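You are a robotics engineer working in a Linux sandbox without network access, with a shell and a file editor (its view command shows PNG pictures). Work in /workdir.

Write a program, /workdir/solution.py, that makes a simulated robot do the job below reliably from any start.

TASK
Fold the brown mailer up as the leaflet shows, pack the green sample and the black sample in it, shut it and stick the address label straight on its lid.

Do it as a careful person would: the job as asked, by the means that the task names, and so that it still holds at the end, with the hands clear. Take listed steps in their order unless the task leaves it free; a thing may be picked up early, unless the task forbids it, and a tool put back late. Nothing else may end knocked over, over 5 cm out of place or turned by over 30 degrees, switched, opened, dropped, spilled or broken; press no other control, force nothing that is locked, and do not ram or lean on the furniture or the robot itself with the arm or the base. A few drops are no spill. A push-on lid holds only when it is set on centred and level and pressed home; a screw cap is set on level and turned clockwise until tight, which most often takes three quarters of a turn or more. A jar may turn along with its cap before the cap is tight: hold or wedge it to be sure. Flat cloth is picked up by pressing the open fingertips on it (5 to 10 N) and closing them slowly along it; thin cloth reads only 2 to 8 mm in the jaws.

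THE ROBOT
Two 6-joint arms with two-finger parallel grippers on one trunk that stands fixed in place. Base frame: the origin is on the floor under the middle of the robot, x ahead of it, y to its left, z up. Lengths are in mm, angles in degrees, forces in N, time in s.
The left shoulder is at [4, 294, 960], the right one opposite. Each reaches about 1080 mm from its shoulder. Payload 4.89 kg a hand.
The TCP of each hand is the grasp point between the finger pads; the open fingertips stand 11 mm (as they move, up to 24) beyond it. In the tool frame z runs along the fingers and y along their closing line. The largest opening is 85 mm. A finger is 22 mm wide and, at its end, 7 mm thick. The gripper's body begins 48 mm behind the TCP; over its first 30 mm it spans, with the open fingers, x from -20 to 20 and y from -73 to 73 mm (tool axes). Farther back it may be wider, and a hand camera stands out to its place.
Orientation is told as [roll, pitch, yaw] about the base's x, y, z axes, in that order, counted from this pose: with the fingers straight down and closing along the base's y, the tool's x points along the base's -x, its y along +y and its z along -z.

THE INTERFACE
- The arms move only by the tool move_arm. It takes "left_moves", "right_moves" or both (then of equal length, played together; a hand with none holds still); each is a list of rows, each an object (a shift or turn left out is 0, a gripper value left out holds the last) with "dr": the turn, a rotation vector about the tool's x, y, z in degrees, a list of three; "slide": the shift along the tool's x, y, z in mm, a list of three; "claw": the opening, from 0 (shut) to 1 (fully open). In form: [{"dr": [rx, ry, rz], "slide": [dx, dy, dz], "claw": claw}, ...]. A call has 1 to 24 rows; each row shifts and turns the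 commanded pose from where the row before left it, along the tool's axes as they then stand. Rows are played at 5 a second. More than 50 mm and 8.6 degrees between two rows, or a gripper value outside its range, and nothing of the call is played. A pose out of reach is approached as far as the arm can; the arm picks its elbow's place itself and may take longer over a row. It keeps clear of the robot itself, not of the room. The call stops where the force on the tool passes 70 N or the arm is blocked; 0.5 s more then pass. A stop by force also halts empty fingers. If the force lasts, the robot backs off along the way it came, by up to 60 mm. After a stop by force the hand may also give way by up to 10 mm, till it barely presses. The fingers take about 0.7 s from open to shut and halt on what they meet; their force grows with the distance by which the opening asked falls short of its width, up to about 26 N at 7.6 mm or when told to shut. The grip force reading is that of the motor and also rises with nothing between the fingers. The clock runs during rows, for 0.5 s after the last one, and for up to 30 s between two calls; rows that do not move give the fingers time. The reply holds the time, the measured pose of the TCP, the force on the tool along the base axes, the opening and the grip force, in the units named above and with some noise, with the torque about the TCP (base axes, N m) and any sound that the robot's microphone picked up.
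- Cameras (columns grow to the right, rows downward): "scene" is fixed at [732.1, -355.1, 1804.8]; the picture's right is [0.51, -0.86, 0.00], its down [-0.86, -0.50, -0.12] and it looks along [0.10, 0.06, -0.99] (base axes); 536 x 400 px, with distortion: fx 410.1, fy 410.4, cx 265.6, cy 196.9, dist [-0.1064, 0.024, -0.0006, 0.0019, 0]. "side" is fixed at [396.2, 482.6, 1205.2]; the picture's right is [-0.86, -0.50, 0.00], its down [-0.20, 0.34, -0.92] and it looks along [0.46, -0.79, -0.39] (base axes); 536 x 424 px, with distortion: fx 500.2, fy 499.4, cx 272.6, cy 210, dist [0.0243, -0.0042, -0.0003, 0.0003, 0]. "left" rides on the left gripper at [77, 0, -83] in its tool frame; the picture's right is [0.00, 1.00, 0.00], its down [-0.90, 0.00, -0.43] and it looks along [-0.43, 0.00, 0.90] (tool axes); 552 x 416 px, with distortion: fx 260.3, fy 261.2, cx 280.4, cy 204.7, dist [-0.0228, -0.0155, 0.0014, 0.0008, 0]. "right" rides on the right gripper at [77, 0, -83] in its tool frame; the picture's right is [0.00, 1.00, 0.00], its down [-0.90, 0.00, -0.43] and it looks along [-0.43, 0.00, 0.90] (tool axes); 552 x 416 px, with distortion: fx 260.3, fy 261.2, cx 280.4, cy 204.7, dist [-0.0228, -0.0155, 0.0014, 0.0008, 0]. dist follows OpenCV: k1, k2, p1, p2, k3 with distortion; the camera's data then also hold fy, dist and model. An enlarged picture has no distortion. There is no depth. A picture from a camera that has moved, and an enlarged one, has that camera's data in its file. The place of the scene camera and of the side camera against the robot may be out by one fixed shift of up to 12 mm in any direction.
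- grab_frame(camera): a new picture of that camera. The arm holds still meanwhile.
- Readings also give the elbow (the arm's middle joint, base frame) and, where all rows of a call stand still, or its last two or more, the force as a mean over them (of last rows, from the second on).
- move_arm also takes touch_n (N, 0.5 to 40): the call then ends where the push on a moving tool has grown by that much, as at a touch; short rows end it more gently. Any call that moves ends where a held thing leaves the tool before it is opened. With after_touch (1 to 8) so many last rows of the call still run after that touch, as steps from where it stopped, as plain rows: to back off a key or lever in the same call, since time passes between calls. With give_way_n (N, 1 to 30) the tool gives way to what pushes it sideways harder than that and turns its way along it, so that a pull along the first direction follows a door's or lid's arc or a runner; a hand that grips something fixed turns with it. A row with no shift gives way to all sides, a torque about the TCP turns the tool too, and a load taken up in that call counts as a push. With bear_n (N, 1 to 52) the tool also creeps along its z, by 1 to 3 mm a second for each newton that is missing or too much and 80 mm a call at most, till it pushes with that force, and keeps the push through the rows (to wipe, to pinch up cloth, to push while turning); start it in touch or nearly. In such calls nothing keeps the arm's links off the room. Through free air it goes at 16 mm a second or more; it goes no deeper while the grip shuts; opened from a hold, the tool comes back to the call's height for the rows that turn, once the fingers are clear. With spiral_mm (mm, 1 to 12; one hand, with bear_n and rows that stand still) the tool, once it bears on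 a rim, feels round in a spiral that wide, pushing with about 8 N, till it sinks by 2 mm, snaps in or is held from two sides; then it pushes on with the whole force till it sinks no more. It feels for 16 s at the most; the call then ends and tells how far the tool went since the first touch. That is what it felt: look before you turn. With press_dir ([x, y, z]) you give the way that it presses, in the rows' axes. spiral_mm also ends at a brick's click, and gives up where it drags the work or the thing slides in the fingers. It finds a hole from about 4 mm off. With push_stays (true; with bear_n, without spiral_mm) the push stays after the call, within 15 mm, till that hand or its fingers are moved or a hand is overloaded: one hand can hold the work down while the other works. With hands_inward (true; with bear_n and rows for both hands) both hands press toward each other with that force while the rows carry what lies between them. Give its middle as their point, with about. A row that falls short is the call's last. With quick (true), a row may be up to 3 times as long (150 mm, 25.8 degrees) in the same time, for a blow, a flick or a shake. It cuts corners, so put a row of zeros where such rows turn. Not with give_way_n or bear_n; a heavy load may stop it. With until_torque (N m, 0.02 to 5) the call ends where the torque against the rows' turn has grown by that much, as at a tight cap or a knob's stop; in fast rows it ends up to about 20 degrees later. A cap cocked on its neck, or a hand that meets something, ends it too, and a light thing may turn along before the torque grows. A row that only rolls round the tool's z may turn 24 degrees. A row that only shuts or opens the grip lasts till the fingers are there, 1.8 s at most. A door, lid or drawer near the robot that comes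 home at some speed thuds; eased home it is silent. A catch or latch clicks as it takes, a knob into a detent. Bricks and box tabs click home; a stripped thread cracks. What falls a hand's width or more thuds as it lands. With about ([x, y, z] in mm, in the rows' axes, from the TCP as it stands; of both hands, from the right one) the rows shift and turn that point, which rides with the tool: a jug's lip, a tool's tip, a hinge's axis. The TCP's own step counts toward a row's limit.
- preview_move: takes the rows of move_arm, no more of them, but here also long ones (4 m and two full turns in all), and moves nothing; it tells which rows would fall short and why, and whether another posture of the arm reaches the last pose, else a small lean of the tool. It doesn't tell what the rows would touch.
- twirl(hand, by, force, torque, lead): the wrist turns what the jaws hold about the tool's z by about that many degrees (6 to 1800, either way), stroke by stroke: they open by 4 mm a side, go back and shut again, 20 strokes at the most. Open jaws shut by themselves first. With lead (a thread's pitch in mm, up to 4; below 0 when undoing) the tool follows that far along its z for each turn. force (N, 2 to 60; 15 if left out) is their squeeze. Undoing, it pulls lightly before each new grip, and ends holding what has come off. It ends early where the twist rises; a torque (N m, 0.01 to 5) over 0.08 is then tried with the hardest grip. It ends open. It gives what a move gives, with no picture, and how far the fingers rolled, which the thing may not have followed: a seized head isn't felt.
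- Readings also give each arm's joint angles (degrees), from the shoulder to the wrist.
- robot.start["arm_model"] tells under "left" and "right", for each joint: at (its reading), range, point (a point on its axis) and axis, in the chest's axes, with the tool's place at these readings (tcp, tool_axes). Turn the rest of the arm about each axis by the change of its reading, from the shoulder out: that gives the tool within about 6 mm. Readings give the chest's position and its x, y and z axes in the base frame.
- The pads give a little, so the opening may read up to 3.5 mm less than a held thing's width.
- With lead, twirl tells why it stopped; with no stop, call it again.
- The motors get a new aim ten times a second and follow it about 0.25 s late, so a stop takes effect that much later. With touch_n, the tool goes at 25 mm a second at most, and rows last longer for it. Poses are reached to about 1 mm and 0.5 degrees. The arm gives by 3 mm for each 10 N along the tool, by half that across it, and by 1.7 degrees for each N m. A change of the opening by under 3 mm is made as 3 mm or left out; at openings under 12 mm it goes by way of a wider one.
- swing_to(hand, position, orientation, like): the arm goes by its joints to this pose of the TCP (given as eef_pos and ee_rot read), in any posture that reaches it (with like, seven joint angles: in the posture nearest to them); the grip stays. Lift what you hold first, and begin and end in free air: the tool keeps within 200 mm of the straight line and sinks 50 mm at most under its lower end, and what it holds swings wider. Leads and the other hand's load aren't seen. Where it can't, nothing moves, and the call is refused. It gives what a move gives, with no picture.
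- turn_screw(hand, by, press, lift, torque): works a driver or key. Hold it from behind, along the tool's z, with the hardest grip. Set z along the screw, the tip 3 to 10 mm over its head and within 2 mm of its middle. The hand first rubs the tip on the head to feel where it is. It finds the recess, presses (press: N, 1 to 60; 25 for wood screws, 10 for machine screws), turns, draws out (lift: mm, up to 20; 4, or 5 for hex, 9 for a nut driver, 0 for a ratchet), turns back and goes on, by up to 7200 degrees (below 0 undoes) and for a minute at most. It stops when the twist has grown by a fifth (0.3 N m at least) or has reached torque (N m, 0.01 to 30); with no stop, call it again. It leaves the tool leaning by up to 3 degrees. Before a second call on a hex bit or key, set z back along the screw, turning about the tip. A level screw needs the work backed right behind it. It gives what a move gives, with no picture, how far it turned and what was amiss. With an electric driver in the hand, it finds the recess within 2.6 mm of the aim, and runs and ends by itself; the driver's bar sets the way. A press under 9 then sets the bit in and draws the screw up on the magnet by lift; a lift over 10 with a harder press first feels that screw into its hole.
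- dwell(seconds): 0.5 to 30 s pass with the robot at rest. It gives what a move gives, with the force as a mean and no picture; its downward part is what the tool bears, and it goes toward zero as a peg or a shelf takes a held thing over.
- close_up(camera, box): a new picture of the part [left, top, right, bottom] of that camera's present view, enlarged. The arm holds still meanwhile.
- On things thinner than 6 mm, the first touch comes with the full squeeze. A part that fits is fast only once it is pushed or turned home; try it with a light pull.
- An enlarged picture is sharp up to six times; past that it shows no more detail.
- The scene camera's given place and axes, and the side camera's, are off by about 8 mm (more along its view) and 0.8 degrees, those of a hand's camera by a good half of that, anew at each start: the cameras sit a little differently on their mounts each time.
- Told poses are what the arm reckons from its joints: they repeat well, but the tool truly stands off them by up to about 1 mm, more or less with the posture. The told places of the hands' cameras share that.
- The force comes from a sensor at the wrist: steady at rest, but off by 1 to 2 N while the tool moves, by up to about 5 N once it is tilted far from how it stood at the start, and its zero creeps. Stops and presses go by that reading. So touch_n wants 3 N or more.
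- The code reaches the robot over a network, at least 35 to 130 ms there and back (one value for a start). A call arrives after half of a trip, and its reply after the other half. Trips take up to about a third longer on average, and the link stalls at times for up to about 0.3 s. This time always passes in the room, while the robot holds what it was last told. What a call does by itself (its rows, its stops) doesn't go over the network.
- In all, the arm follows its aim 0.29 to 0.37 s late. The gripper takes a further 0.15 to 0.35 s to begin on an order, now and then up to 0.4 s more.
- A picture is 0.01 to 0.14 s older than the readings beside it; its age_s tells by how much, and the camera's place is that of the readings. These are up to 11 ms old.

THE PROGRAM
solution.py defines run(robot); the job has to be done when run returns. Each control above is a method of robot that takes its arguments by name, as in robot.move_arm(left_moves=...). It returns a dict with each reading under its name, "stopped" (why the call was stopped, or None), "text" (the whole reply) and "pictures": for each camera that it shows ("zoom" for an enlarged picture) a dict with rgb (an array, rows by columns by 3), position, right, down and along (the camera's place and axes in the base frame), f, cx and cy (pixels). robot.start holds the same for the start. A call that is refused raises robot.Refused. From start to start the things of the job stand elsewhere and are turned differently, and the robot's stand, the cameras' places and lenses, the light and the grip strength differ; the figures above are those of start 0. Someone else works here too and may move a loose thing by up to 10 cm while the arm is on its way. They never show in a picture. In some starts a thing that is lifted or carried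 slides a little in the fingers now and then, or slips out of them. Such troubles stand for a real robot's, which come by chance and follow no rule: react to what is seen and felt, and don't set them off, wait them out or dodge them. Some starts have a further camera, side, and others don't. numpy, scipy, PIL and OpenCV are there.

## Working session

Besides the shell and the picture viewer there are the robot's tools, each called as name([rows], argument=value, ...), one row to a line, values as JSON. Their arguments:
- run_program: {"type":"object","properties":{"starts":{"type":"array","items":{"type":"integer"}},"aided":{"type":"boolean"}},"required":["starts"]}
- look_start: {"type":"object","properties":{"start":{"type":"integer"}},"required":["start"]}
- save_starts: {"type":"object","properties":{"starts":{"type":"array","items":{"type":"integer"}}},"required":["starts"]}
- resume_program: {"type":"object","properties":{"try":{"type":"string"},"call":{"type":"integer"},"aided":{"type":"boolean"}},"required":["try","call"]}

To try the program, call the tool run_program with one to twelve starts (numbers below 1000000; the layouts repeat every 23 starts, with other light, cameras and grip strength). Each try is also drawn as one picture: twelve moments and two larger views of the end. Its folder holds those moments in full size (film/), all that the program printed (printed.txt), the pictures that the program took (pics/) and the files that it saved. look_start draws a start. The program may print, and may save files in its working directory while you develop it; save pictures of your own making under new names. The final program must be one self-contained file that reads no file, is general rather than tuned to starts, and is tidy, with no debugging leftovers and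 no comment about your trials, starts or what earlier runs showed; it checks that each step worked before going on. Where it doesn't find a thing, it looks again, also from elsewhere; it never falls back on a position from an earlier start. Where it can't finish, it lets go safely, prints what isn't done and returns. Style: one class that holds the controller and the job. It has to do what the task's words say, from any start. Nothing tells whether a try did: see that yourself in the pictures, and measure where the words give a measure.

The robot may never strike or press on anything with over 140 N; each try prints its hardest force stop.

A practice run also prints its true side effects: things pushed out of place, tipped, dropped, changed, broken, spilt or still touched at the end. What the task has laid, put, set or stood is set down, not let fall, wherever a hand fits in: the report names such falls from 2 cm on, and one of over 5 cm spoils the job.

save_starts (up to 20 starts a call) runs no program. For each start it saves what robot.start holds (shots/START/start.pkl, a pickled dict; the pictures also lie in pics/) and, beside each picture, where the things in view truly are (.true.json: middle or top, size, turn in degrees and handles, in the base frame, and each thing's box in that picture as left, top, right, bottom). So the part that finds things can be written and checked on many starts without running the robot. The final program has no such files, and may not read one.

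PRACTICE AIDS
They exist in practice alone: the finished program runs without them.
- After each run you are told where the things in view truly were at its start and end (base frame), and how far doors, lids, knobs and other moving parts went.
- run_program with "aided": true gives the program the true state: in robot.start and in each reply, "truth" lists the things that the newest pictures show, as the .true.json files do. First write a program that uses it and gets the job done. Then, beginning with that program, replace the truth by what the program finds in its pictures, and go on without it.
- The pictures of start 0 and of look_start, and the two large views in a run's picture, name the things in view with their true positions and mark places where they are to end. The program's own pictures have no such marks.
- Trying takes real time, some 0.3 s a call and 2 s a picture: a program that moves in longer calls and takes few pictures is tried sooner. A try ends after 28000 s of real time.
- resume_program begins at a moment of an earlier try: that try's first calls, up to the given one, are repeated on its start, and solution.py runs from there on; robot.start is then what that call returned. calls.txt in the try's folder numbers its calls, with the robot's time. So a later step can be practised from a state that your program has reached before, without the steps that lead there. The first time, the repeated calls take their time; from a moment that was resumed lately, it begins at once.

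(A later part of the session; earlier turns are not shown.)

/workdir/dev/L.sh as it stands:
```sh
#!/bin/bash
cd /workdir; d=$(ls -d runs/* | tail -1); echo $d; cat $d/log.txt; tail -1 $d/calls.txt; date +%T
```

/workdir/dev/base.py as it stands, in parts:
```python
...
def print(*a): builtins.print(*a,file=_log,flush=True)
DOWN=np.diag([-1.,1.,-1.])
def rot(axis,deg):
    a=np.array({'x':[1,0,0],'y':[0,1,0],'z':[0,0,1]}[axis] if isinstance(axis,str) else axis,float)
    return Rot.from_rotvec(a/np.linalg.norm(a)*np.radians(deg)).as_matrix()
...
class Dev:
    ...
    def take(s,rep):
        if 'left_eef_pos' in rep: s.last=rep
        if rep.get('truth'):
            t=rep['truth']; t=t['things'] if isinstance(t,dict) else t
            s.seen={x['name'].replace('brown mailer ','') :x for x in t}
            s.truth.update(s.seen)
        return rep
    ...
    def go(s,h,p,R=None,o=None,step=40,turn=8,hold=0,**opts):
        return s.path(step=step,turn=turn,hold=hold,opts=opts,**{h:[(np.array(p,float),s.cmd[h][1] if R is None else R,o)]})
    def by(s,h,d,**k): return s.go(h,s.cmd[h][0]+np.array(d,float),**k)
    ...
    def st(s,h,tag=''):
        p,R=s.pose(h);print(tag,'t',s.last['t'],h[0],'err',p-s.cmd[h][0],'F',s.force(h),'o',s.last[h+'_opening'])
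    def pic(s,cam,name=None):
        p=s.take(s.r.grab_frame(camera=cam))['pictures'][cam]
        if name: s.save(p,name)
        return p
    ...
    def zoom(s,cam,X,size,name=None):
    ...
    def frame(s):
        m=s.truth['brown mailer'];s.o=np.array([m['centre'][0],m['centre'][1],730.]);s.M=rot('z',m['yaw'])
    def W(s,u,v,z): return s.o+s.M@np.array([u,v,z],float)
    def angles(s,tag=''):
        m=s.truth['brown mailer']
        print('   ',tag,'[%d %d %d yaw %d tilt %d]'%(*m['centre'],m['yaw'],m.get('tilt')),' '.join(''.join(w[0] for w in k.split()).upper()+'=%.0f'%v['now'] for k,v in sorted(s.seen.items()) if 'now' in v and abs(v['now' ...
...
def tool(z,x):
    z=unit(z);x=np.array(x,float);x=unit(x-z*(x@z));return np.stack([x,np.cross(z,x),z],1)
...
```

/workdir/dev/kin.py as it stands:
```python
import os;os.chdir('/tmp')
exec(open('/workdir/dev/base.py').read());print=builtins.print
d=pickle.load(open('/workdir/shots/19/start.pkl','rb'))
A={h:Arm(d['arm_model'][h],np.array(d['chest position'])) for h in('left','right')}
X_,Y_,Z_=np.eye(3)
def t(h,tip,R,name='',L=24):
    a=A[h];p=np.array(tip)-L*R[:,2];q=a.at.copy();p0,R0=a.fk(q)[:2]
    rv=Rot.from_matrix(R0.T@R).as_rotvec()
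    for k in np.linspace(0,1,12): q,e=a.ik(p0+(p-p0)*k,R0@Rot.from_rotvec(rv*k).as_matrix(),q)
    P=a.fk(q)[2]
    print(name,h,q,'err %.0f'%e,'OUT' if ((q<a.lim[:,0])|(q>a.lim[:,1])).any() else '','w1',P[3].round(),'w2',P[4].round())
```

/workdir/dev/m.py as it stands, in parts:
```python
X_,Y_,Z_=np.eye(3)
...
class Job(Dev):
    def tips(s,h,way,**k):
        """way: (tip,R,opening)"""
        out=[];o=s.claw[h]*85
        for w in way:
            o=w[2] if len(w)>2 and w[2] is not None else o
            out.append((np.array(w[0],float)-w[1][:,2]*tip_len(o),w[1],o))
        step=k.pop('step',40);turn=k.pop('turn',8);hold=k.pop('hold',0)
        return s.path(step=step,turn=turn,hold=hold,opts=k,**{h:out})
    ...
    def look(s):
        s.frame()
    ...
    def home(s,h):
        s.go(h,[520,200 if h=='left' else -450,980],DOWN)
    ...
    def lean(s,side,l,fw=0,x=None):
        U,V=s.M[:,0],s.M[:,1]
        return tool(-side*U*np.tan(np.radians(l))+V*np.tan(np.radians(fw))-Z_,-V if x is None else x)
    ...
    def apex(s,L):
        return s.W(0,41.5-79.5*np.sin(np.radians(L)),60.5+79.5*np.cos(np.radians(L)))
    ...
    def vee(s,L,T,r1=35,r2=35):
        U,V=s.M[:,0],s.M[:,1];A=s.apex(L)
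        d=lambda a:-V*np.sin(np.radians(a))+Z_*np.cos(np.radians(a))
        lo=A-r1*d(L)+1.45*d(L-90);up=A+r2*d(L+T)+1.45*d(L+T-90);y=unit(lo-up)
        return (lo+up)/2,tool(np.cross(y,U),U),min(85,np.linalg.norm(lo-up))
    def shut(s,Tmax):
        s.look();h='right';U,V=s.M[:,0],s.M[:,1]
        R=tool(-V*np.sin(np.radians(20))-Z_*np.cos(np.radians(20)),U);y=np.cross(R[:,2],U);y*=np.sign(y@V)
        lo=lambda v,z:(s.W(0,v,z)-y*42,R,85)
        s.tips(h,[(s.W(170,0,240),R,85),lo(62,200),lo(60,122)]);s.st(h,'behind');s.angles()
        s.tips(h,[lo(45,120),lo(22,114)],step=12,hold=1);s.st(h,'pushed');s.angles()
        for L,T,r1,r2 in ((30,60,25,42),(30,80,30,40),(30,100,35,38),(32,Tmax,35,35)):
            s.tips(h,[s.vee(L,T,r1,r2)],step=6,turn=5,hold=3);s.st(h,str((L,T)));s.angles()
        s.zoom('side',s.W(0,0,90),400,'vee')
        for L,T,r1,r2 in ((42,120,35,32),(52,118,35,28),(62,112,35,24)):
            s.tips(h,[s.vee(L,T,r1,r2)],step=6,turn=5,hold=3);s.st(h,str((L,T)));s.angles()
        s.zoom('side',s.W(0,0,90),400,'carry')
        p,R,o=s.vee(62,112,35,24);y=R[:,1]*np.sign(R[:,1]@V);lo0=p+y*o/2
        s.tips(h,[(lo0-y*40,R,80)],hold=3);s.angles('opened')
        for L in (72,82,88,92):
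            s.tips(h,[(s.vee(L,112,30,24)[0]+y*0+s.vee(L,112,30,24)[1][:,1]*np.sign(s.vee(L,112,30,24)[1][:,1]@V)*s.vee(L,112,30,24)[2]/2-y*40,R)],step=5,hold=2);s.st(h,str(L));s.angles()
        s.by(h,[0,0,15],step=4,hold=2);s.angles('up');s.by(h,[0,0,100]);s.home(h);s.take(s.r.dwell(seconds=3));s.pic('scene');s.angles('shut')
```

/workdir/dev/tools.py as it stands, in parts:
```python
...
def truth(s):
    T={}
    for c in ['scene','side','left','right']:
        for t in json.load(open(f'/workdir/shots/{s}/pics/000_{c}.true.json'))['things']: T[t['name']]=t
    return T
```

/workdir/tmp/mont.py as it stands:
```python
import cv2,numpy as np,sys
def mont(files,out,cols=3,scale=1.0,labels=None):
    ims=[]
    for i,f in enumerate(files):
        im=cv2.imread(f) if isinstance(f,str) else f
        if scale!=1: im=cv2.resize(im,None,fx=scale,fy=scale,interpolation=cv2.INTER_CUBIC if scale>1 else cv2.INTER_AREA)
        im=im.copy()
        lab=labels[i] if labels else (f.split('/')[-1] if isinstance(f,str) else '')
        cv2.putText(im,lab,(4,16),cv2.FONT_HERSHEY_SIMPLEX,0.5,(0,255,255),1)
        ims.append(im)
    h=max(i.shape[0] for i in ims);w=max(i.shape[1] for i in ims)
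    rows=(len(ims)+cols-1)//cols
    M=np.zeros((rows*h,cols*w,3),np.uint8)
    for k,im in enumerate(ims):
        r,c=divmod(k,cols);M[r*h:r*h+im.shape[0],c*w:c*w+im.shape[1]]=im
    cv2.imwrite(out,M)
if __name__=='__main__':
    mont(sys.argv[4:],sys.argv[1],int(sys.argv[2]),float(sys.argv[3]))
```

View /tmp/m.png

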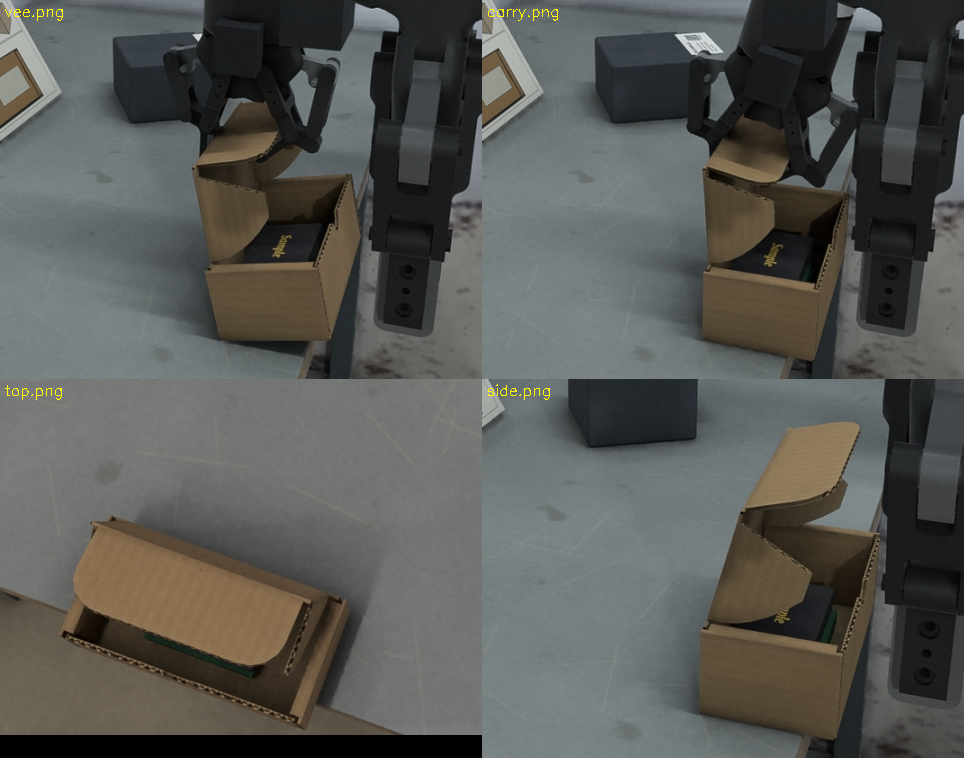

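```bash
cd /workdir
python3 - <<'E'
s=open('dev/m.py').read()
s+='''    def pin(s,side):
        s.look();h='right' if side>0 else 'left';U=s.M[:,0]
        R=s.lean(side,22,0,side*U);P=s.W(side*90,-5,61);s.pinned=(h,P,R,side)
        s.tips(h,[(s.W(side*170,-20,140),R,40),(P+side*U*8+Z_*25,R),(P+Z_*5,R)],hold=2);s.st(h,'above')
        s.tips(h,[(P-Z_*8-side*U*1.5,R)],step=3,hold=2);s.st(h,'pinned');s.angles()
    def unpin(s):
        h,P,R,side=s.pinned
        s.tips(h,[(P+Z_*8,R),(P+Z_*60+side*s.M[:,0]*70,R)],step=15)
'''
s=s.replace("s.by(h,[0,0,100]);s.home(h);s.take","s.by(h,[0,0,100]);s.unpin();s.home(h);s.take")
open('dev/m.py','w').write(s)
E
cat > dev/r.py <<'E'
def run(robot):
    s=Job(robot);s.pic('scene');s.frame();s.angles()
    try:
        s.by('left',[0,150,30]);s.pin(-1);s.shut(120)
    except Quit: pass
    s.zoom('scene',s.W(0,0,30),330,'top');s.zoom('side',s.W(0,0,60),330,'side')
E
cat dev/base.py dev/m.py dev/r.py > solution.py
cat > /tmp/k.py <<'E'
exec(open('/workdir/dev/kin.py').read())
for y in (-150,-80,0):
  for a in (45,65,85):
    R=rot('y',-a)@tool(-Z_,-Y_);t('right',[712,y,870],R,'y%d a%d'%(y,a))
E
python3 /tmp/k.py
```

```text
y-150 a45 right [ 15.8  33.1 113.6 190.5 101.1 -78.7] err 0  w1 [ 489. -292.  989.] w2 [ 454. -170.  989.]
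y-150 a65 right [ 17.5  44.7 115.9 224.5 105.8 -82.4] err 0  w1 [ 467. -284.  893.] w2 [ 429. -163.  893.]
y-150 a85 right [ 18.4  59.2 109.3 253.3 108.3 -88.3] err 0  w1 [ 478. -273.  794.] w2 [ 438. -153.  794.]
y-80 a45 right [ 22.8  36.  107.  185.7 105.9 -73.5] err 0  w1 [ 505. -226.  990.] w2 [ 456. -109.  990.]
y-80 a65 right [ 25.1  46.8 109.  218.6 112.6 -78.8] err 0  w1 [ 483. -214.  894.] w2 [429. -99. 894.]
y-80 a85 right [ 26.2  60.7 101.9 247.1 116.1 -87.5] err 0  w1 [ 494. -198.  794.] w2 [438. -84. 794.]
y0 a45 right [ 29.8  40.2  98.  179.1 110.6 -67.9] err 0  w1 [ 521. -148.  993.] w2 [458. -38. 993.]
y0 a65 right [ 32.5  50.   99.7 210.7 119.1 -74.9] err 0  w1 [ 498. -133.  895.] w2 [430. -26. 895.]
y0 a85 right [ 33.8  63.5  91.7 239.2 123.6 -86.6] err 0  w1 [ 509. -111.  794.] w2 [438.  -6. 794.]
```

resume_program(try="runs/024_start19", call=239, aided=true)

```text
start 19: the program ran to its end; ended at 530 s after 29 calls; force stops 0; side effects: none; picture: runs/026_start19/film.png
truly, at the start (base frame, mm): brown mailer middle [732.0, -298.0, 731.0], turned 67.0 degrees; green sample middle [799.0, 75.0, 738.0], turned 1.0 degrees; brown mailer inside top [729.0, -297.0, 733.0], turned 67.0 degrees; black sample middle [932.0, 37.0, 738.0], turned 160.0 degrees; address label middle [809.0, -570.0, 806.0], turned -59.0 degrees; brown mailer left lid wing middle [567.0, -329.0, 731.0], turned to 0.0 degrees (shut 90.0, open 0.0); brown mailer left back ear middle [630.0, -361.0, 731.0], turned to 0.0 degrees (shut 90.0, open 0.0); brown mailer left inner wall middle [662.0, -462.0, 731.0], turned to -0.0 degrees (shut 90.0, open 0.0); brown mailer tuck flap middle [543.0, -217.0, 731.0], turned to -0.0 degrees (shut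 90.0, open 0.0); brown mailer left wall top middle [675.0, -432.0, 731.0], turned to -0.0 degrees (shut 90.0, open 0.0); brown mailer lid middle [603.0, -243.0, 731.0], turned to -0.0 degrees (shut 90.0, open 0.0); brown mailer left outer wall middle [688.0, -402.0, 731.0], turned to -0.0 degrees (shut 90.0, open 0.0); brown mailer back wall middle [667.0, -270.0, 731.0], turned to -0.0 degrees (shut 90.0, open 0.0); brown mailer left front ear middle [757.0, -415.0, 731.0], turned to -0.0 degrees (shut 90.0, open 0.0); brown mailer right lid wing middle [641.0, -158.0, 731.0], turned to 0.0 degrees (shut 90.0, open 0.0); brown mailer right back ear middle [707.0, -181.0, 731.0], turned to 0.0 degrees (shut 90.0, open 0.0)
truly, at the end (base frame, mm): brown mailer middle [669.0, -150.0, 731.0], turned -92.0 degrees; green sample middle [668.0, -150.0, 741.0], turned 89.0 degrees; brown mailer inside top [673.0, -151.0, 733.0], turned -92.0 degrees; black sample middle [669.0, -150.0, 758.0], turned 89.0 degrees; address label middle [809.0, -570.0, 806.0], turned -59.0 degrees; brown mailer left wall top middle [671.0, -70.0, 791.0], turned to 82.0 degrees (shut 90.0, open 0.0); brown mailer left lid wing middle [668.0, -80.0, 802.0], turned to 94.8 degrees (shut 90.0, open 0.0); brown mailer left outer wall middle [671.0, -67.0, 761.0], turned to 89.6 degrees (shut 90.0, open 0.0); brown mailer left inner wall middle [671.0, -74.0, 763.0], turned to 97.2 degrees (shut 90.0, open 0.0); brown mailer left front ear middle [647.0, -70.0, 759.0], turned to 89.3 degrees (shut 90.0, open 0.0); brown mailer tuck flap middle [626.0, -149.0, 838.0], turned to 56.7 degrees (shut 90.0, open 0.0); brown mailer lid middle [680.0, -151.0, 818.0], turned to 46.5 degrees (shut 90.0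, open 0.0); brown mailer front wall middle [627.0, -149.0, 761.0], turned to 90.5 degrees (shut 90.0, open 0.0); brown mailer back wall middle [710.0, -151.0, 761.0], turned to 90.9 degrees (shut 90.0, open 0.0); brown mailer right lid wing middle [665.0, -221.0, 801.0], turned to 93.2 degrees (shut 90.0, open 0.0); brown mailer right wall top middle [667.0, -231.0, 791.0], turned to 84.8 degrees (shut 90.0, open 0.0)
truly, parts that move: brown mailer left lid wing turns from 90 (shut) to 0 (open) degrees: 0 at the start, 0 to 94.8 on the way, 94.8 at the end; brown mailer left back ear turns from 90 (shut) to 0 (open) degrees: 0 at the start, 0 to 0 on the way, 0 at the end; brown mailer left inner wall turns from 90 (shut) to 0 (open) degrees: -0 at the start, -0 to 97.3 on the way, 97.2 at the end; brown mailer tuck flap turns from 90 (shut) to 0 (open) degrees: -0 at the start, -0 to 111.4 on the way, 56.7 at the end; brown mailer left wall top turns from 90 (shut) to 0 (open) degrees: -0 at the start, -0 to 82 on the way, 82 at the end; brown mailer lid turns from 90 (shut) to 0 (open) degrees: -0 at the start, -0.8 to 84 on the way, 46.5 at the end; brown mailer left outer wall turns from 90 (shut) to 0 (open) degrees: -0 at the start, -0 to 90.4 on the way, 89.6 at the end; brown mailer back wall turns from 90 (shut) to 0 (open) degrees: -0 at the start, -0 to 91.3 on the way, 90.9 at the end
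```

```bash
cd /workdir; dev/L.sh | sed -E 's/ (L|R)(BE|FE|IW|OW|WT)=[0-9]+//g'; cd $(ls -d runs/* | tail -1); python3 ../../tmp/mont.py /tmp/m.png 2 0.9 vee.png carry.png top.png side.png
```

```text
runs/026_start19
     [672 -150 731 yaw -90 tilt 0] BW=90 FW=91 LLW=95 RLW=93 TF=55
above t 488.9 l err [ 0.  -0.6 -0.1] F [-1.5  1.8  0.7] o 40.0
pinned t 491.1 l err [ 0.5 -0.5  5.8] F [-1.4  1.4 12.8] o 40.9
     [672 -150 731 yaw -90 tilt 0] BW=90 FW=91 LLW=95 RLW=93 TF=55
behind t 495.6 r err [-0.5  0.2  0.8] F [ 0.2 -0.1 -1. ] o 85.3
     [672 -150 731 yaw -90 tilt 0] BW=90 FW=91 LLW=95 RLW=93 TF=55
pushed t 497.3 r err [ 0.7 -0.8  0.9] F [ 3.  -0.2  0.5] o 85.3
     [672 -150 731 yaw -90 tilt 0] BW=91 FW=91 LLW=95 L=16 RLW=93 TF=55
(30, 60) t 499.7 r err [ 2.5 -1.   5.5] F [ 3.3 -2.7  9. ] o 66.7
     [671 -150 731 yaw -91 tilt 0] BW=91 FW=91 LLW=95 L=16 RLW=93 TF=64
(30, 80) t 501.4 r err [ 2.8 -1.   8.8] F [ 2.1 -3.  17.1] o 62.9
     [671 -150 731 yaw -91 tilt 0] BW=91 FW=91 LLW=95 L=14 RLW=93 TF=79
(30, 100) t 503.1 r err [ 4.1 -0.7  9. ] F [ 7.1 -2.1 15.7] o 58.0
     [671 -150 731 yaw -91 tilt 0] BW=91 FW=91 LLW=95 L=10 RLW=93 TF=97
(32, 120) t 504.9 r err [ 3.8 -1.1  6.7] F [10.4 -1.8  9.1] o 51.9
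     [670 -150 731 yaw -91 tilt 0] BW=91 FW=91 LLW=95 L=8 RLW=93 TF=111
(42, 120) t 506.8 r err [ 3.8 -1.   8.9] F [10.4 -2.9 15.2] o 52.5
     [669 -150 731 yaw -91 tilt 0] BW=91 FW=91 LLW=95 L=15 RLW=93 TF=111
(52, 118) t 508.5 r err [ 4.3 -0.9 11.5] F [ 9.2 -2.7 18.6] o 53.6
     [669 -150 731 yaw -91 tilt 0] BW=91 FW=91 LLW=95 L=21 RLW=93 TF=109
(62, 112) t 510.2 r err [ 3.7 -0.6 13.4] F [ 7.5 -3.3 23.1] o 55.1
     [669 -150 731 yaw -91 tilt 0] BW=91 FW=91 LLW=95 L=28 RLW=93 TF=106
    opened [669 -150 731 yaw -91 tilt 0] BW=91 FW=91 LLW=95 L=53 RLW=93 TF=63
72 t 513.4 r err [0.7 0.1 2. ] F [ 4.1 -0.5  3.5] o 80.9
     [669 -150 731 yaw -91 tilt 0] BW=91 FW=91 LLW=95 L=65 RLW=93 TF=63
82 t 514.9 r err [-0.5  0.   1.8] F [ 1.3 -0.7  4.5] o 80.3
     [669 -150 731 yaw -91 tilt 0] BW=91 FW=91 LLW=95 L=76 RLW=93 TF=63
88 t 516.4 r err [-0.5 -0.1  2.8] F [ 0.1 -1.6  4. ] o 80.3
     [669 -150 731 yaw -91 tilt 0] BW=91 FW=91 LLW=95 L=82 RLW=93 TF=63
92 t 517.8 r err [-0.2  0.   4. ] F [ 0.3 -2.1  7.1] o 80.9
     [669 -150 731 yaw -91 tilt 0] BW=91 FW=91 LLW=95 L=84 RLW=93 TF=57
    up [669 -150 731 yaw -91 tilt 0] BW=91 FW=91 LLW=95 L=70 RLW=93 TF=57
    shut [669 -150 731 yaw -92 tilt 0] BW=91 FW=90 LLW=95 L=46 RLW=93 TF=57
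268 530.3 s close_up
18:50:55
```

View /tmp/m.png

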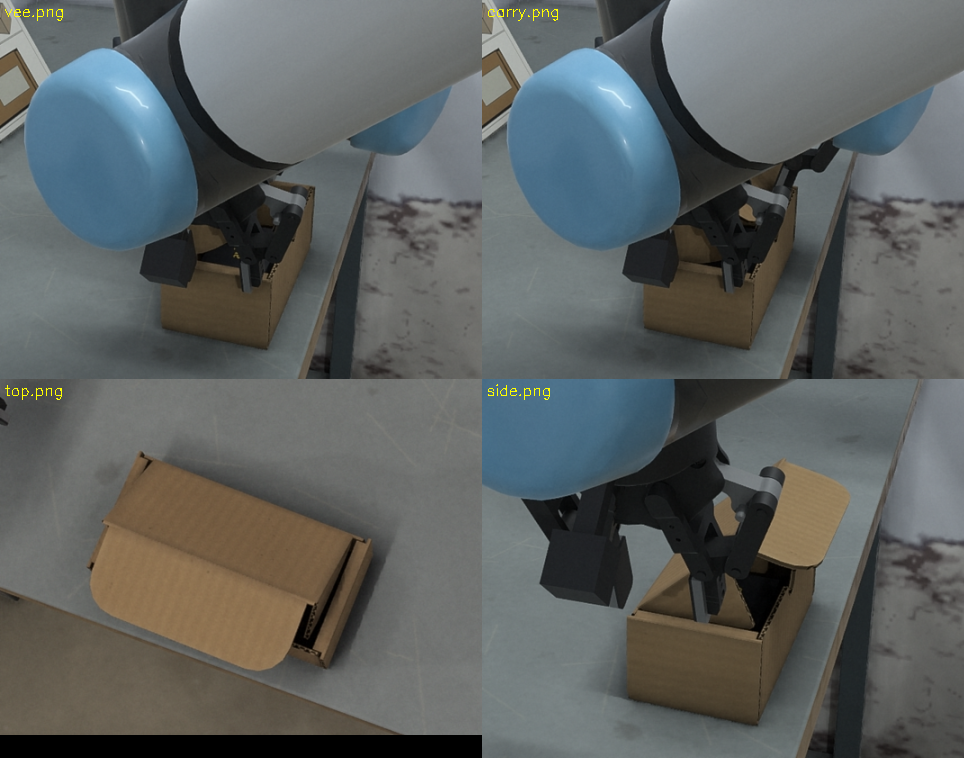

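```bash
cd /workdir; sed -n 240,246p runs/026_start19/calls.txt | tr '\n' ';'; python3 - <<'E'
s=open('dev/m.py').read()
i=s.index("    def shut(s,Tmax)");j=s.index("    def pin(s,side)")
s=s[:i]+'''    def behind(s,L,r,tilt,o=85):
        U,V=s.M[:,0],s.M[:,1];d=lambda a:-V*np.sin(np.radians(a))+Z_*np.cos(np.radians(a))
        return s.apex(L)-r*d(L)+1.45*d(L-90)-d(-90-tilt)*o/2,tool(-d(-tilt),U),o
    def shut(s,Tmax):
        s.look();h='right';U,V=s.M[:,0],s.M[:,1]
        p,R,o=s.behind(-15,18,20)
        s.tips(h,[(s.W(170,0,240),R,85),(p+Z_*80,R),(p,R)]);s.st(h,'behind');s.angles()
        s.tips(h,[s.behind(L,20,t) for L,t in ((0,20),(20,24),(42,26))],step=12,hold=1);s.st(h,'pushed');s.angles()
        for L,T,r1,r2 in ((42,55,24,42),(42,80,30,40),(42,100,35,38),(40,120,35,35))+(((35,145,35,35),(30,Tmax,35,35),(30,Tmax,35,35)) if Tmax>140 else ()):
            s.tips(h,[s.vee(L,T,r1,r2)],step=6,turn=5,hold=3);s.st(h,str((L,T)));s.angles()
        s.pic(h,'vee')
        for L,T,r1,r2 in ((48,122,35,32),(56,118,35,28),(64,112,35,24)):
            s.tips(h,[s.vee(L,T,r1,r2)],step=6,turn=5,hold=3);s.st(h,str((L,T)));s.angles()
        s.pic(h,'carry')
        s.tips(h,[s.behind(64,35,0,80)],hold=3);s.angles('opened')
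        for L in (72,82,88,92,96):
            s.tips(h,[s.behind(L,30,0,80)],step=5,hold=2);s.st(h,str(L));s.angles()
        s.take(s.r.dwell(seconds=4))
        s.by(h,[0,0,15],step=4,hold=2);s.angles('up');s.by(h,[0,0,100]);s.unpin();s.home(h);s.take(s.r.dwell(seconds=3));s.pic('scene');s.angles('shut')
'''+s[j:]
s=s.replace("(P+Z_*60+side*s.M[:,0]*70,R)],step=15)","(P+Z_*60+side*s.M[:,0]*70,R)],step=15);s.home(h)")
open('dev/m.py','w').write(s)
E
cat dev/base.py dev/m.py dev/r.py > solution.py
```

```text
240 483.9 s grab_frame;241 485.4 s move_arm;242 488.9 s move_arm;243 491.1 s move_arm;244 495.6 s move_arm;245 497.3 s move_arm;246 499.7 s move_arm;
```

resume_program(try="runs/024_start19", call=239, aided=true)

```text
start 19: the program ran to its end; ended at 540 s after 32 calls; force stops 0; side effects: none; picture: runs/027_start19/film.png
truly, at the start (base frame, mm): brown mailer middle [732.0, -298.0, 731.0], turned 67.0 degrees; green sample middle [799.0, 75.0, 738.0], turned 1.0 degrees; brown mailer inside top [729.0, -297.0, 733.0], turned 67.0 degrees; black sample middle [932.0, 37.0, 738.0], turned 160.0 degrees; address label middle [809.0, -570.0, 806.0], turned -59.0 degrees; brown mailer left lid wing middle [567.0, -329.0, 731.0], turned to 0.0 degrees (shut 90.0, open 0.0); brown mailer left back ear middle [630.0, -361.0, 731.0], turned to 0.0 degrees (shut 90.0, open 0.0); brown mailer left inner wall middle [662.0, -462.0, 731.0], turned to -0.0 degrees (shut 90.0, open 0.0); brown mailer tuck flap middle [543.0, -217.0, 731.0], turned to -0.0 degrees (shut 90.0, open 0.0); brown mailer left wall top middle [675.0, -432.0, 731.0], turned to -0.0 degrees (shut 90.0, open 0.0); brown mailer lid middle [603.0, -243.0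, 731.0], turned to -0.0 degrees (shut 90.0, open 0.0); brown mailer left outer wall middle [688.0, -402.0, 731.0], turned to -0.0 degrees (shut 90.0, open 0.0); brown mailer back wall middle [667.0, -270.0, 731.0], turned to -0.0 degrees (shut 90.0, open 0.0); brown mailer left front ear middle [757.0, -415.0, 731.0], turned to -0.0 degrees (shut 90.0, open 0.0); brown mailer right lid wing middle [641.0, -158.0, 731.0], turned to 0.0 degrees (shut 90.0, open 0.0); brown mailer right back ear middle [707.0, -181.0, 731.0], turned to 0.0 degrees (shut 90.0, open 0.0)
truly, at the end (base frame, mm): brown mailer middle [663.0, -153.0, 731.0], turned -96.0 degrees; green sample middle [662.0, -152.0, 741.0], turned 84.0 degrees; brown mailer inside top [667.0, -153.0, 733.0], turned -96.0 degrees; black sample middle [663.0, -152.0, 758.0], turned 84.0 degrees; address label middle [809.0, -570.0, 806.0], turned -59.0 degrees; brown mailer right wall top middle [655.0, -233.0, 791.0], turned to 84.8 degrees (shut 90.0, open 0.0); brown mailer right outer wall middle [655.0, -236.0, 761.0], turned to 89.5 degrees (shut 90.0, open 0.0); brown mailer right inner wall middle [655.0, -229.0, 762.0], turned to 94.5 degrees (shut 90.0, open 0.0); brown mailer right lid wing middle [658.0, -224.0, 768.0], turned to 93.2 degrees (shut 90.0, open 0.0); brown mailer left wall top middle [671.0, -73.0, 791.0], turned to 82.1 degrees (shut 90.0, open 0.0); brown mailer left front ear middle [647.0, -71.0, 759.0], turned to 89.3 degrees (shut 90.0, open 0.0); brown mailer left outer wall middle [672.0, -70.0, 761.0], turned to 89.6 degrees (shut 90.0, open 0.0); brown mailer lid middle [663.0, -153.0, 789.0], turned to 91.5 degrees (shut 90.0, open 0.0); brown mailer left inner wall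 middle [671.0, -77.0, 763.0], turned to 97.1 degrees (shut 90.0, open 0.0); brown mailer left lid wing middle [673.0, -83.0, 768.0], turned to 94.8 degrees (shut 90.0, open 0.0); brown mailer front wall middle [621.0, -149.0, 761.0], turned to 89.2 degrees (shut 90.0, open 0.0)
truly, parts that move: brown mailer left lid wing turns from 90 (shut) to 0 (open) degrees: 0 at the start, 0 to 94.8 on the way, 94.8 at the end; brown mailer left back ear turns from 90 (shut) to 0 (open) degrees: 0 at the start, 0 to 0 on the way, 0 at the end; brown mailer left inner wall turns from 90 (shut) to 0 (open) degrees: -0 at the start, -0 to 97.3 on the way, 97.1 at the end; brown mailer tuck flap turns from 90 (shut) to 0 (open) degrees: -0 at the start, -0 to 125.4 on the way, 88.1 at the end; brown mailer left wall top turns from 90 (shut) to 0 (open) degrees: -0 at the start, -0 to 82.1 on the way, 82.1 at the end; brown mailer lid turns from 90 (shut) to 0 (open) degrees: -0 at the start, -0.8 to 91.5 on the way, 91.5 at the end; brown mailer left outer wall turns from 90 (shut) to 0 (open) degrees: -0 at the start, -0 to 90.4 on the way, 89.6 at the end; brown mailer back wall turns from 90 (shut) to 0 (open) degrees: -0 at the start, -0 to 91.3 on the way, 91.2 at the end
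```

```bash
cd /workdir; dev/L.sh | sed -E 's/ (L|R)(BE|FE|IW|OW|WT)=[0-9]+//g'; cd $(ls -d runs/* | tail -1); python3 ../../tmp/mont.py /tmp/m.png 2 0.9 vee.png carry.png top.png side.png
```

```text
runs/027_start19
     [672 -150 731 yaw -90 tilt 0] BW=90 FW=91 LLW=95 RLW=93 TF=55
above t 488.9 l err [ 0.  -0.6 -0.1] F [-1.5  1.8  0.7] o 40.0
pinned t 491.1 l err [ 0.5 -0.5  5.8] F [-1.4  1.4 12.8] o 40.9
     [672 -150 731 yaw -90 tilt 0] BW=90 FW=91 LLW=95 RLW=93 TF=55
behind t 495.6 r err [-0.4  0.   1. ] F [ 0.2 -0.1 -0.9] o 85.3
     [672 -150 731 yaw -90 tilt 0] BW=90 FW=91 LLW=95 RLW=93 TF=55
pushed t 497.7 r err [ 0.7 -0.7  1.5] F [ 2.2 -1.5  1.8] o 85.3
     [672 -150 731 yaw -90 tilt 0] BW=91 FW=91 LLW=95 L=37 RLW=93 TF=55
(42, 55) t 499.6 r err [-0.3 -0.8  0.7] F [0.4 0.1 0. ] o 60.3
     [668 -151 731 yaw -93 tilt 0] BW=91 FW=91 LLW=95 L=36 RLW=93 TF=65
(42, 80) t 501.6 r err [-0.  -0.2  1.3] F [-0.2 -1.2  1.9] o 56.3
     [668 -151 731 yaw -93 tilt 0] BW=91 FW=91 LLW=95 L=35 RLW=93 TF=88
(42, 100) t 503.3 r err [-0.6 -0.1  2.1] F [-1.1 -1.6  2.9] o 49.9
     [668 -151 731 yaw -93 tilt 0] BW=91 FW=91 LLW=95 L=36 RLW=93 TF=105
(40, 120) t 505.0 r err [-0.6 -0.4  1.9] F [ 0.4 -0.6  2.3] o 36.5
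     [668 -151 731 yaw -93 tilt 0] BW=91 FW=91 LLW=95 L=34 RLW=93 TF=125
(48, 122) t 506.8 r err [-0.2 -0.2  2.7] F [ 1.3 -0.1  4.7] o 36.8
     [668 -151 731 yaw -93 tilt 0] BW=91 FW=91 LLW=95 L=39 RLW=93 TF=125
(56, 118) t 508.6 r err [0.  0.  3.7] F [ 1.  -0.8  6.9] o 37.7
     [668 -151 731 yaw -93 tilt 0] BW=91 FW=91 LLW=95 L=45 RLW=93 TF=123
(64, 112) t 510.3 r err [-0.5  0.3  3.5] F [-0.8 -0.4  7.8] o 37.1
     [668 -151 731 yaw -93 tilt 0] BW=91 FW=91 LLW=95 L=55 RLW=93 TF=119
    opened [668 -151 731 yaw -93 tilt 0] BW=91 FW=90 LLW=95 L=57 RLW=93 TF=109
72 t 513.7 r err [ 1.3 -1.2  2.4] F [ 3.4 -2.4  3.6] o 81.2
     [663 -153 731 yaw -96 tilt 0] BW=91 FW=89 LLW=95 L=61 RLW=93 TF=108
82 t 515.2 r err [ 0.  -0.7  2. ] F [ 1.  -1.5  4.5] o 80.9
     [663 -153 731 yaw -96 tilt 0] BW=91 FW=89 LLW=95 L=75 RLW=93 TF=102
88 t 516.7 r err [ 0.2 -0.5  1.5] F [ 0.6 -0.8  3.8] o 80.9
     [663 -153 731 yaw -96 tilt 0] BW=91 FW=89 LLW=95 L=83 RLW=93 TF=96
92 t 518.0 r err [ 0.3 -0.6  1.8] F [ 1.1 -0.2  5.1] o 80.9
     [663 -153 731 yaw -96 tilt 0] BW=91 FW=89 LLW=95 L=88 RLW=93 TF=91
96 t 519.4 r err [ 0.6 -0.6  2.8] F [1.3 0.  6.3] o 81.2
     [663 -153 731 yaw -96 tilt 0] BW=91 FW=89 LLW=95 L=92 RLW=93 TF=88
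    up [663 -153 731 yaw -96 tilt 0] BW=91 FW=89 LLW=95 L=92 RLW=93 TF=88
    shut [663 -153 731 yaw -96 tilt 0] LLW=95 L=92 RLW=93
271 539.6 s close_up
18:52:58
```

View /tmp/m.png

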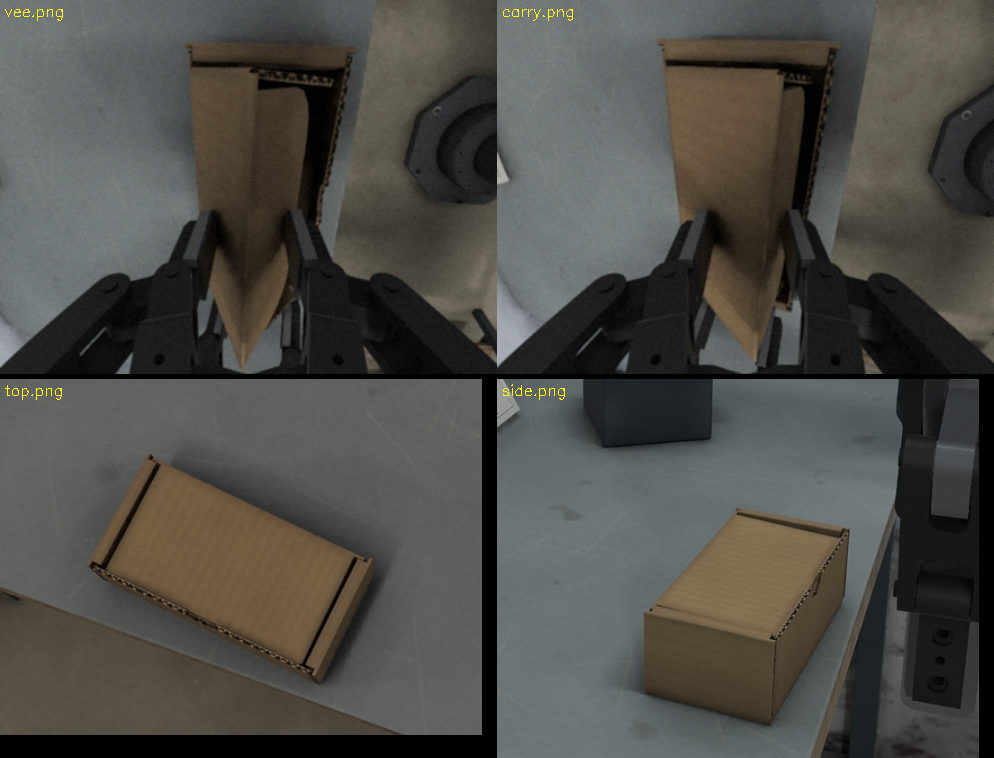

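```bash
cd /workdir
cp dev/m.py dev/m_ok1.py; tail -9 runs/027_start19/calls.txt | tr '\n' ';'
cat > dev/r.py <<'E'
def run(robot):
    s=Job(robot);s.pic('scene');s.frame();s.angles()
    l=s.truth['address label'];print(l,s.truth.get('label feeder'));c=np.array(l['centre']);Q=rot('z',l['yaw']+90)
    R=Q@rot('y',25.5)@DOWN
    s.go('right',c+[0,0,130]-R@np.array([77,0,-83.]),R);s.pic('right','above');print(s.seen)
    s.zoom('right',c,120,'abovez')
    R=Q@rot('y',-50)@tool(-Z_,-Y_)
    s.go('right',c+Q@np.array([-60,0,80.]),R);s.go('right',c+Q@np.array([-70,0,5.]),R);s.pic('right','near');s.zoom('right',c,140,'nearz')
    s.zoom('side',c,160,'side')
E
cat dev/base.py dev/m.py dev/r.py > solution.py; cat shots/19/pics/000_scene.true.json | python3 -c "
import json,sys
d=json.load(sys.stdin)
for t in d['things']:
    if 'label' in t['name']: print(t)
print([k for k in d])"
```

```text
263 527.2 s move_arm;264 529.5 s move_arm;265 532.7 s move_arm;266 535.8 s move_arm;267 539.4 s dwell;268 539.4 s grab_frame;269 539.5 s close_up;270 539.6 s grab_frame;271 539.6 s close_up;{'name': 'address label', 'centre': [809.0, -570.0, 806.0], 'size': [85.0, 40.0, 0.0], 'yaw': -59.0, 'tilt': 0, 'foot_top_z': [805.0, 806.0], 'box': [389, 220, 429, 244]}
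['time_s', 'things']
```

resume_program(try="runs/027_start19", call=266, aided=true)

```text
start 19: the program ran to its end; ended at 544 s after 12 calls; force stops 0; side effects: none; picture: runs/028_start19/film.png
truly, at the start (base frame, mm): brown mailer middle [732.0, -298.0, 731.0], turned 67.0 degrees; green sample middle [799.0, 75.0, 738.0], turned 1.0 degrees; brown mailer inside top [729.0, -297.0, 733.0], turned 67.0 degrees; black sample middle [932.0, 37.0, 738.0], turned 160.0 degrees; address label middle [809.0, -570.0, 806.0], turned -59.0 degrees; brown mailer left lid wing middle [567.0, -329.0, 731.0], turned to 0.0 degrees (shut 90.0, open 0.0); brown mailer left back ear middle [630.0, -361.0, 731.0], turned to 0.0 degrees (shut 90.0, open 0.0); brown mailer left inner wall middle [662.0, -462.0, 731.0], turned to -0.0 degrees (shut 90.0, open 0.0); brown mailer tuck flap middle [543.0, -217.0, 731.0], turned to -0.0 degrees (shut 90.0, open 0.0); brown mailer left wall top middle [675.0, -432.0, 731.0], turned to -0.0 degrees (shut 90.0, open 0.0); brown mailer lid middle [603.0, -243.0, 731.0], turned to -0.0 degrees (shut 90.0, open 0.0); brown mailer left outer wall middle [688.0, -402.0, 731.0], turned to -0.0 degrees (shut 90.0, open 0.0); brown mailer back wall middle [667.0, -270.0, 731.0], turned to -0.0 degrees (shut 90.0, open 0.0); brown mailer left front ear middle [757.0, -415.0, 731.0], turned to -0.0 degrees (shut 90.0, open 0.0); brown mailer right lid wing middle [641.0, -158.0, 731.0], turned to 0.0 degrees (shut 90.0, open 0.0); brown mailer right back ear middle [707.0, -181.0, 731.0], turned to 0.0 degrees (shut 90.0, open 0.0)
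truly, at the end (base frame, mm): brown mailer middle [663.0, -153.0, 731.0], turned -96.0 degrees; green sample middle [662.0, -152.0, 741.0], turned 84.0 degrees; brown mailer inside top [667.0, -153.0, 733.0], turned -96.0 degrees; black sample middle [663.0, -152.0, 758.0], turned 84.0 degrees; address label middle [809.0, -570.0, 806.0], turned -59.0 degrees; label feeder middle [864.0, -538.0, 767.0], turned -59.0 degrees; brown mailer left wall top middle [671.0, -73.0, 791.0], turned to 82.1 degrees (shut 90.0, open 0.0); brown mailer left front ear middle [647.0, -71.0, 759.0], turned to 89.3 degrees (shut 90.0, open 0.0); brown mailer left outer wall middle [672.0, -70.0, 761.0], turned to 89.6 degrees (shut 90.0, open 0.0); brown mailer left inner wall middle [671.0, -77.0, 763.0], turned to 97.1 degrees (shut 90.0, open 0.0); brown mailer right outer wall middle [655.0, -236.0, 761.0], turned to 89.5 degrees (shut 90.0, open 0.0); brown mailer left lid wing middle [673.0, -83.0, 768.0], turned to 94.8 degrees (shut 90.0, open 0.0); brown mailer right wall top middle [655.0, -233.0, 791.0], turned to 84.8 degrees (shut 90.0, open 0.0); brown mailer right inner wall middle [655.0, -229.0, 762.0], turned to 94.5 degrees (shut 90.0, open 0.0); brown mailer right lid wing middle [658.0, -224.0, 768.0], turned to 93.2 degrees (shut 90.0, open 0.0); brown mailer front wall middle [621.0, -149.0, 761.0], turned to 89.2 degrees (shut 90.0, open 0.0)
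truly, parts that move: brown mailer left lid wing turns from 90 (shut) to 0 (open) degrees: 0 at the start, 0 to 94.8 on the way, 94.8 at the end; brown mailer left back ear turns from 90 (shut) to 0 (open) degrees: 0 at the start, 0 to 0 on the way, 0 at the end; brown mailer left inner wall turns from 90 (shut) to 0 (open) degrees: -0 at the start, -0 to 97.3 on the way, 97.1 at the end; brown mailer tuck flap turns from 90 (shut) to 0 (open) degrees: -0 at the start, -0 to 125.4 on the way, 88.1 at the end; brown mailer left wall top turns from 90 (shut) to 0 (open) degrees: -0 at the start, -0 to 82.1 on the way, 82.1 at the end; brown mailer lid turns from 90 (shut) to 0 (open) degrees: -0 at the start, -0.8 to 91.5 on the way, 91.5 at the end; brown mailer left outer wall turns from 90 (shut) to 0 (open) degrees: -0 at the start, -0 to 90.4 on the way, 89.6 at the end; brown mailer back wall turns from 90 (shut) to 0 (open) degrees: -0 at the start, -0 to 91.3 on the way, 91.2 at the end
```

```bash
cd /workdir; dev/L.sh | sed -E 's/ (L|R)(BE|FE|IW|OW|WT)=[0-9]+//g'; cd $(ls -d runs/* | tail -1); python3 ../../tmp/mont.py /tmp/m.png 3 0.9 above.png abovez.png near.png nearz.png side.png
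```

```text
runs/028_start19
     [663 -153 731 yaw -96 tilt 0] FW=89 LLW=95 L=92 RLW=93
{'name': 'address label', 'centre': [809.0, -570.0, 806.0], 'size': [85.0, 40.0, 0.0], 'yaw': -59.0, 'tilt': 0, 'foot_top_z': [805.0, 806.0]} None
{'brown mailer': {'name': 'brown mailer', 'centre': [663.0, -153.0, 731.0], 'size': [166.0, 83.0, 3.0], 'yaw': -96.0, 'tilt': 0, 'foot_top_z': [730.0, 733.0]}, 'green sample': {'name': 'green sample', 'centre': [662.0, -152.0, 741.0], 'size': [80.0, 54.0, 17.0], 'yaw': 84.0, 'tilt': 0, 'foot_top_z': [733.0, 750.0]}, 'inside': {'name': 'brown mailer inside', 'top': [667.0, -153.0, 733.0], 'size': [122.0, 56.0], 'yaw': -96.0}, 'black sample': {'name': 'black sample', 'centre': [663.0, -152.0, 758.0], 'size': [80.0, 54.0, 17.0], 'yaw': 84.0, 'tilt': 0, 'foot_top_z': [750.0, 767.0]}, 'address label': {'name': 'address label', 'centre': [809.0, -570.0, 806.0], 'size': [85.0, 40.0, 0.0], 'yaw': -59.0, 'tilt': 0, 'foot_top_z': [805.0, 806.0]}, 'label feeder': {'name': 'label feeder', 'centre': [864.0, -538.0, 767.0], 'size': [120.0, 118.0, 75.0], 'yaw': -59.0, 'tilt': 0, 'foot_top_z': [730.0, 805.0]}, 'mailer leaflet': {'name': 'mailer leaflet', 'centre': [1100.0, -312.0, 863.0], 'size': [420.0, 193.0, 265.0], 'yaw': -91.0, 'tilt': 0, 'foot_top_z': [730.0, 995.0]}, 'left wall top': {'name': 'brown mailer left wall top', 'centre': [671.0, -73.0, 791.0], 'moves': 'turns', 'axis': [0.99, -0.1, 0.0], 'pivot': [672.0, -70.0, 790.0], 'now': 82.1, 'shut_open': [90.0, 0.0]}, 'right wall top': {'name': 'brown mailer right wall top', 'centre': [655.0, -233.0, 791.0], 'moves': 'turns', 'axis': [-0.99, 0.1, 0.0], 'pivot': [655.0, -236.0, 790.0], 'now': 84.8, 'shut_open': [90.0, 0.0]}, 'right outer wall': {'name': 'brown mailer right outer wall', 'centre': [655.0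, -236.0, 761.0], 'moves': 'turns', 'axis': [-0.99, 0.1, 0.0], 'pivot': [655.0, -236.0, 731.0], 'now': 89.5, 'shut_open': [90.0, 0.0]}, 'left front ear': {'name': 'brown mailer left front ear', 'centre': [647.0, -71.0, 759.0], 'handles': [[659.0, -72.0, 756.0]], 'moves': 'turns', 'axis': [0.01, 0.0, -1.0], 'pivot': [630.0, -69.0, 762.0], 'now': 89.3, 'shut_open': [90.0, 0.0]}, 'right inner wall': {'name': 'brown mailer right inner wall', 'centre': [655.0, -229.0, 762.0], 'handles': [[655.0, -229.0, 741.0]], 'moves': 'turns', 'axis': [-0.99, 0.1, 0.0], 'pivot': [655.0, -230.0, 791.0], 'now': 94.5, 'shut_open': [90.0, 0.0]}, 'left outer wall': {'name': 'brown mailer left outer wall', 'centre': [672.0, -70.0, 761.0], 'moves': 'turns', 'axis': [0.99, -0.1, 0.0], 'pivot': [672.0, -70.0, 731.0], 'now': 89.6, 'shut_open': [90.0, 0.0]}, 'right lid wing': {'name': 'brown mailer right lid wing', 'centre': [658.0, -224.0, 768.0], 'handles': [[652.0, -222.0, 746.0]], 'moves': 'turns', 'axis': [0.99, -0.1, 0.05], 'pivot': [658.0, -225.0, 789.0], 'now': 93.2, 'shut_open': [90.0, 0.0]}, 'left inner wall': {'name': 'brown mailer left inner wall', 'centre': [671.0, -77.0, 763.0], 'handles': [[671.0, -77.0, 741.0]], 'moves': 'turns', 'axis': [0.99, -0.1, 0.0], 'pivot': [671.0, -76.0, 791.0], 'now': 97.1, 'shut_open': [90.0, 0.0]}, 'left lid wing': {'name': 'brown mailer left lid wing', 'centre': [673.0, -83.0, 768.0], 'handles': [[666.0, -84.0, 747.0]], 'moves': 'turns', 'axis': [-0.99, 0.1, -0.05], 'pivot': [672.0, -82.0, 789.0], 'now': 94.8, 'shut_open': [90.0, 0.0]}}
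278 544.1 s close_up
18:55:09
```

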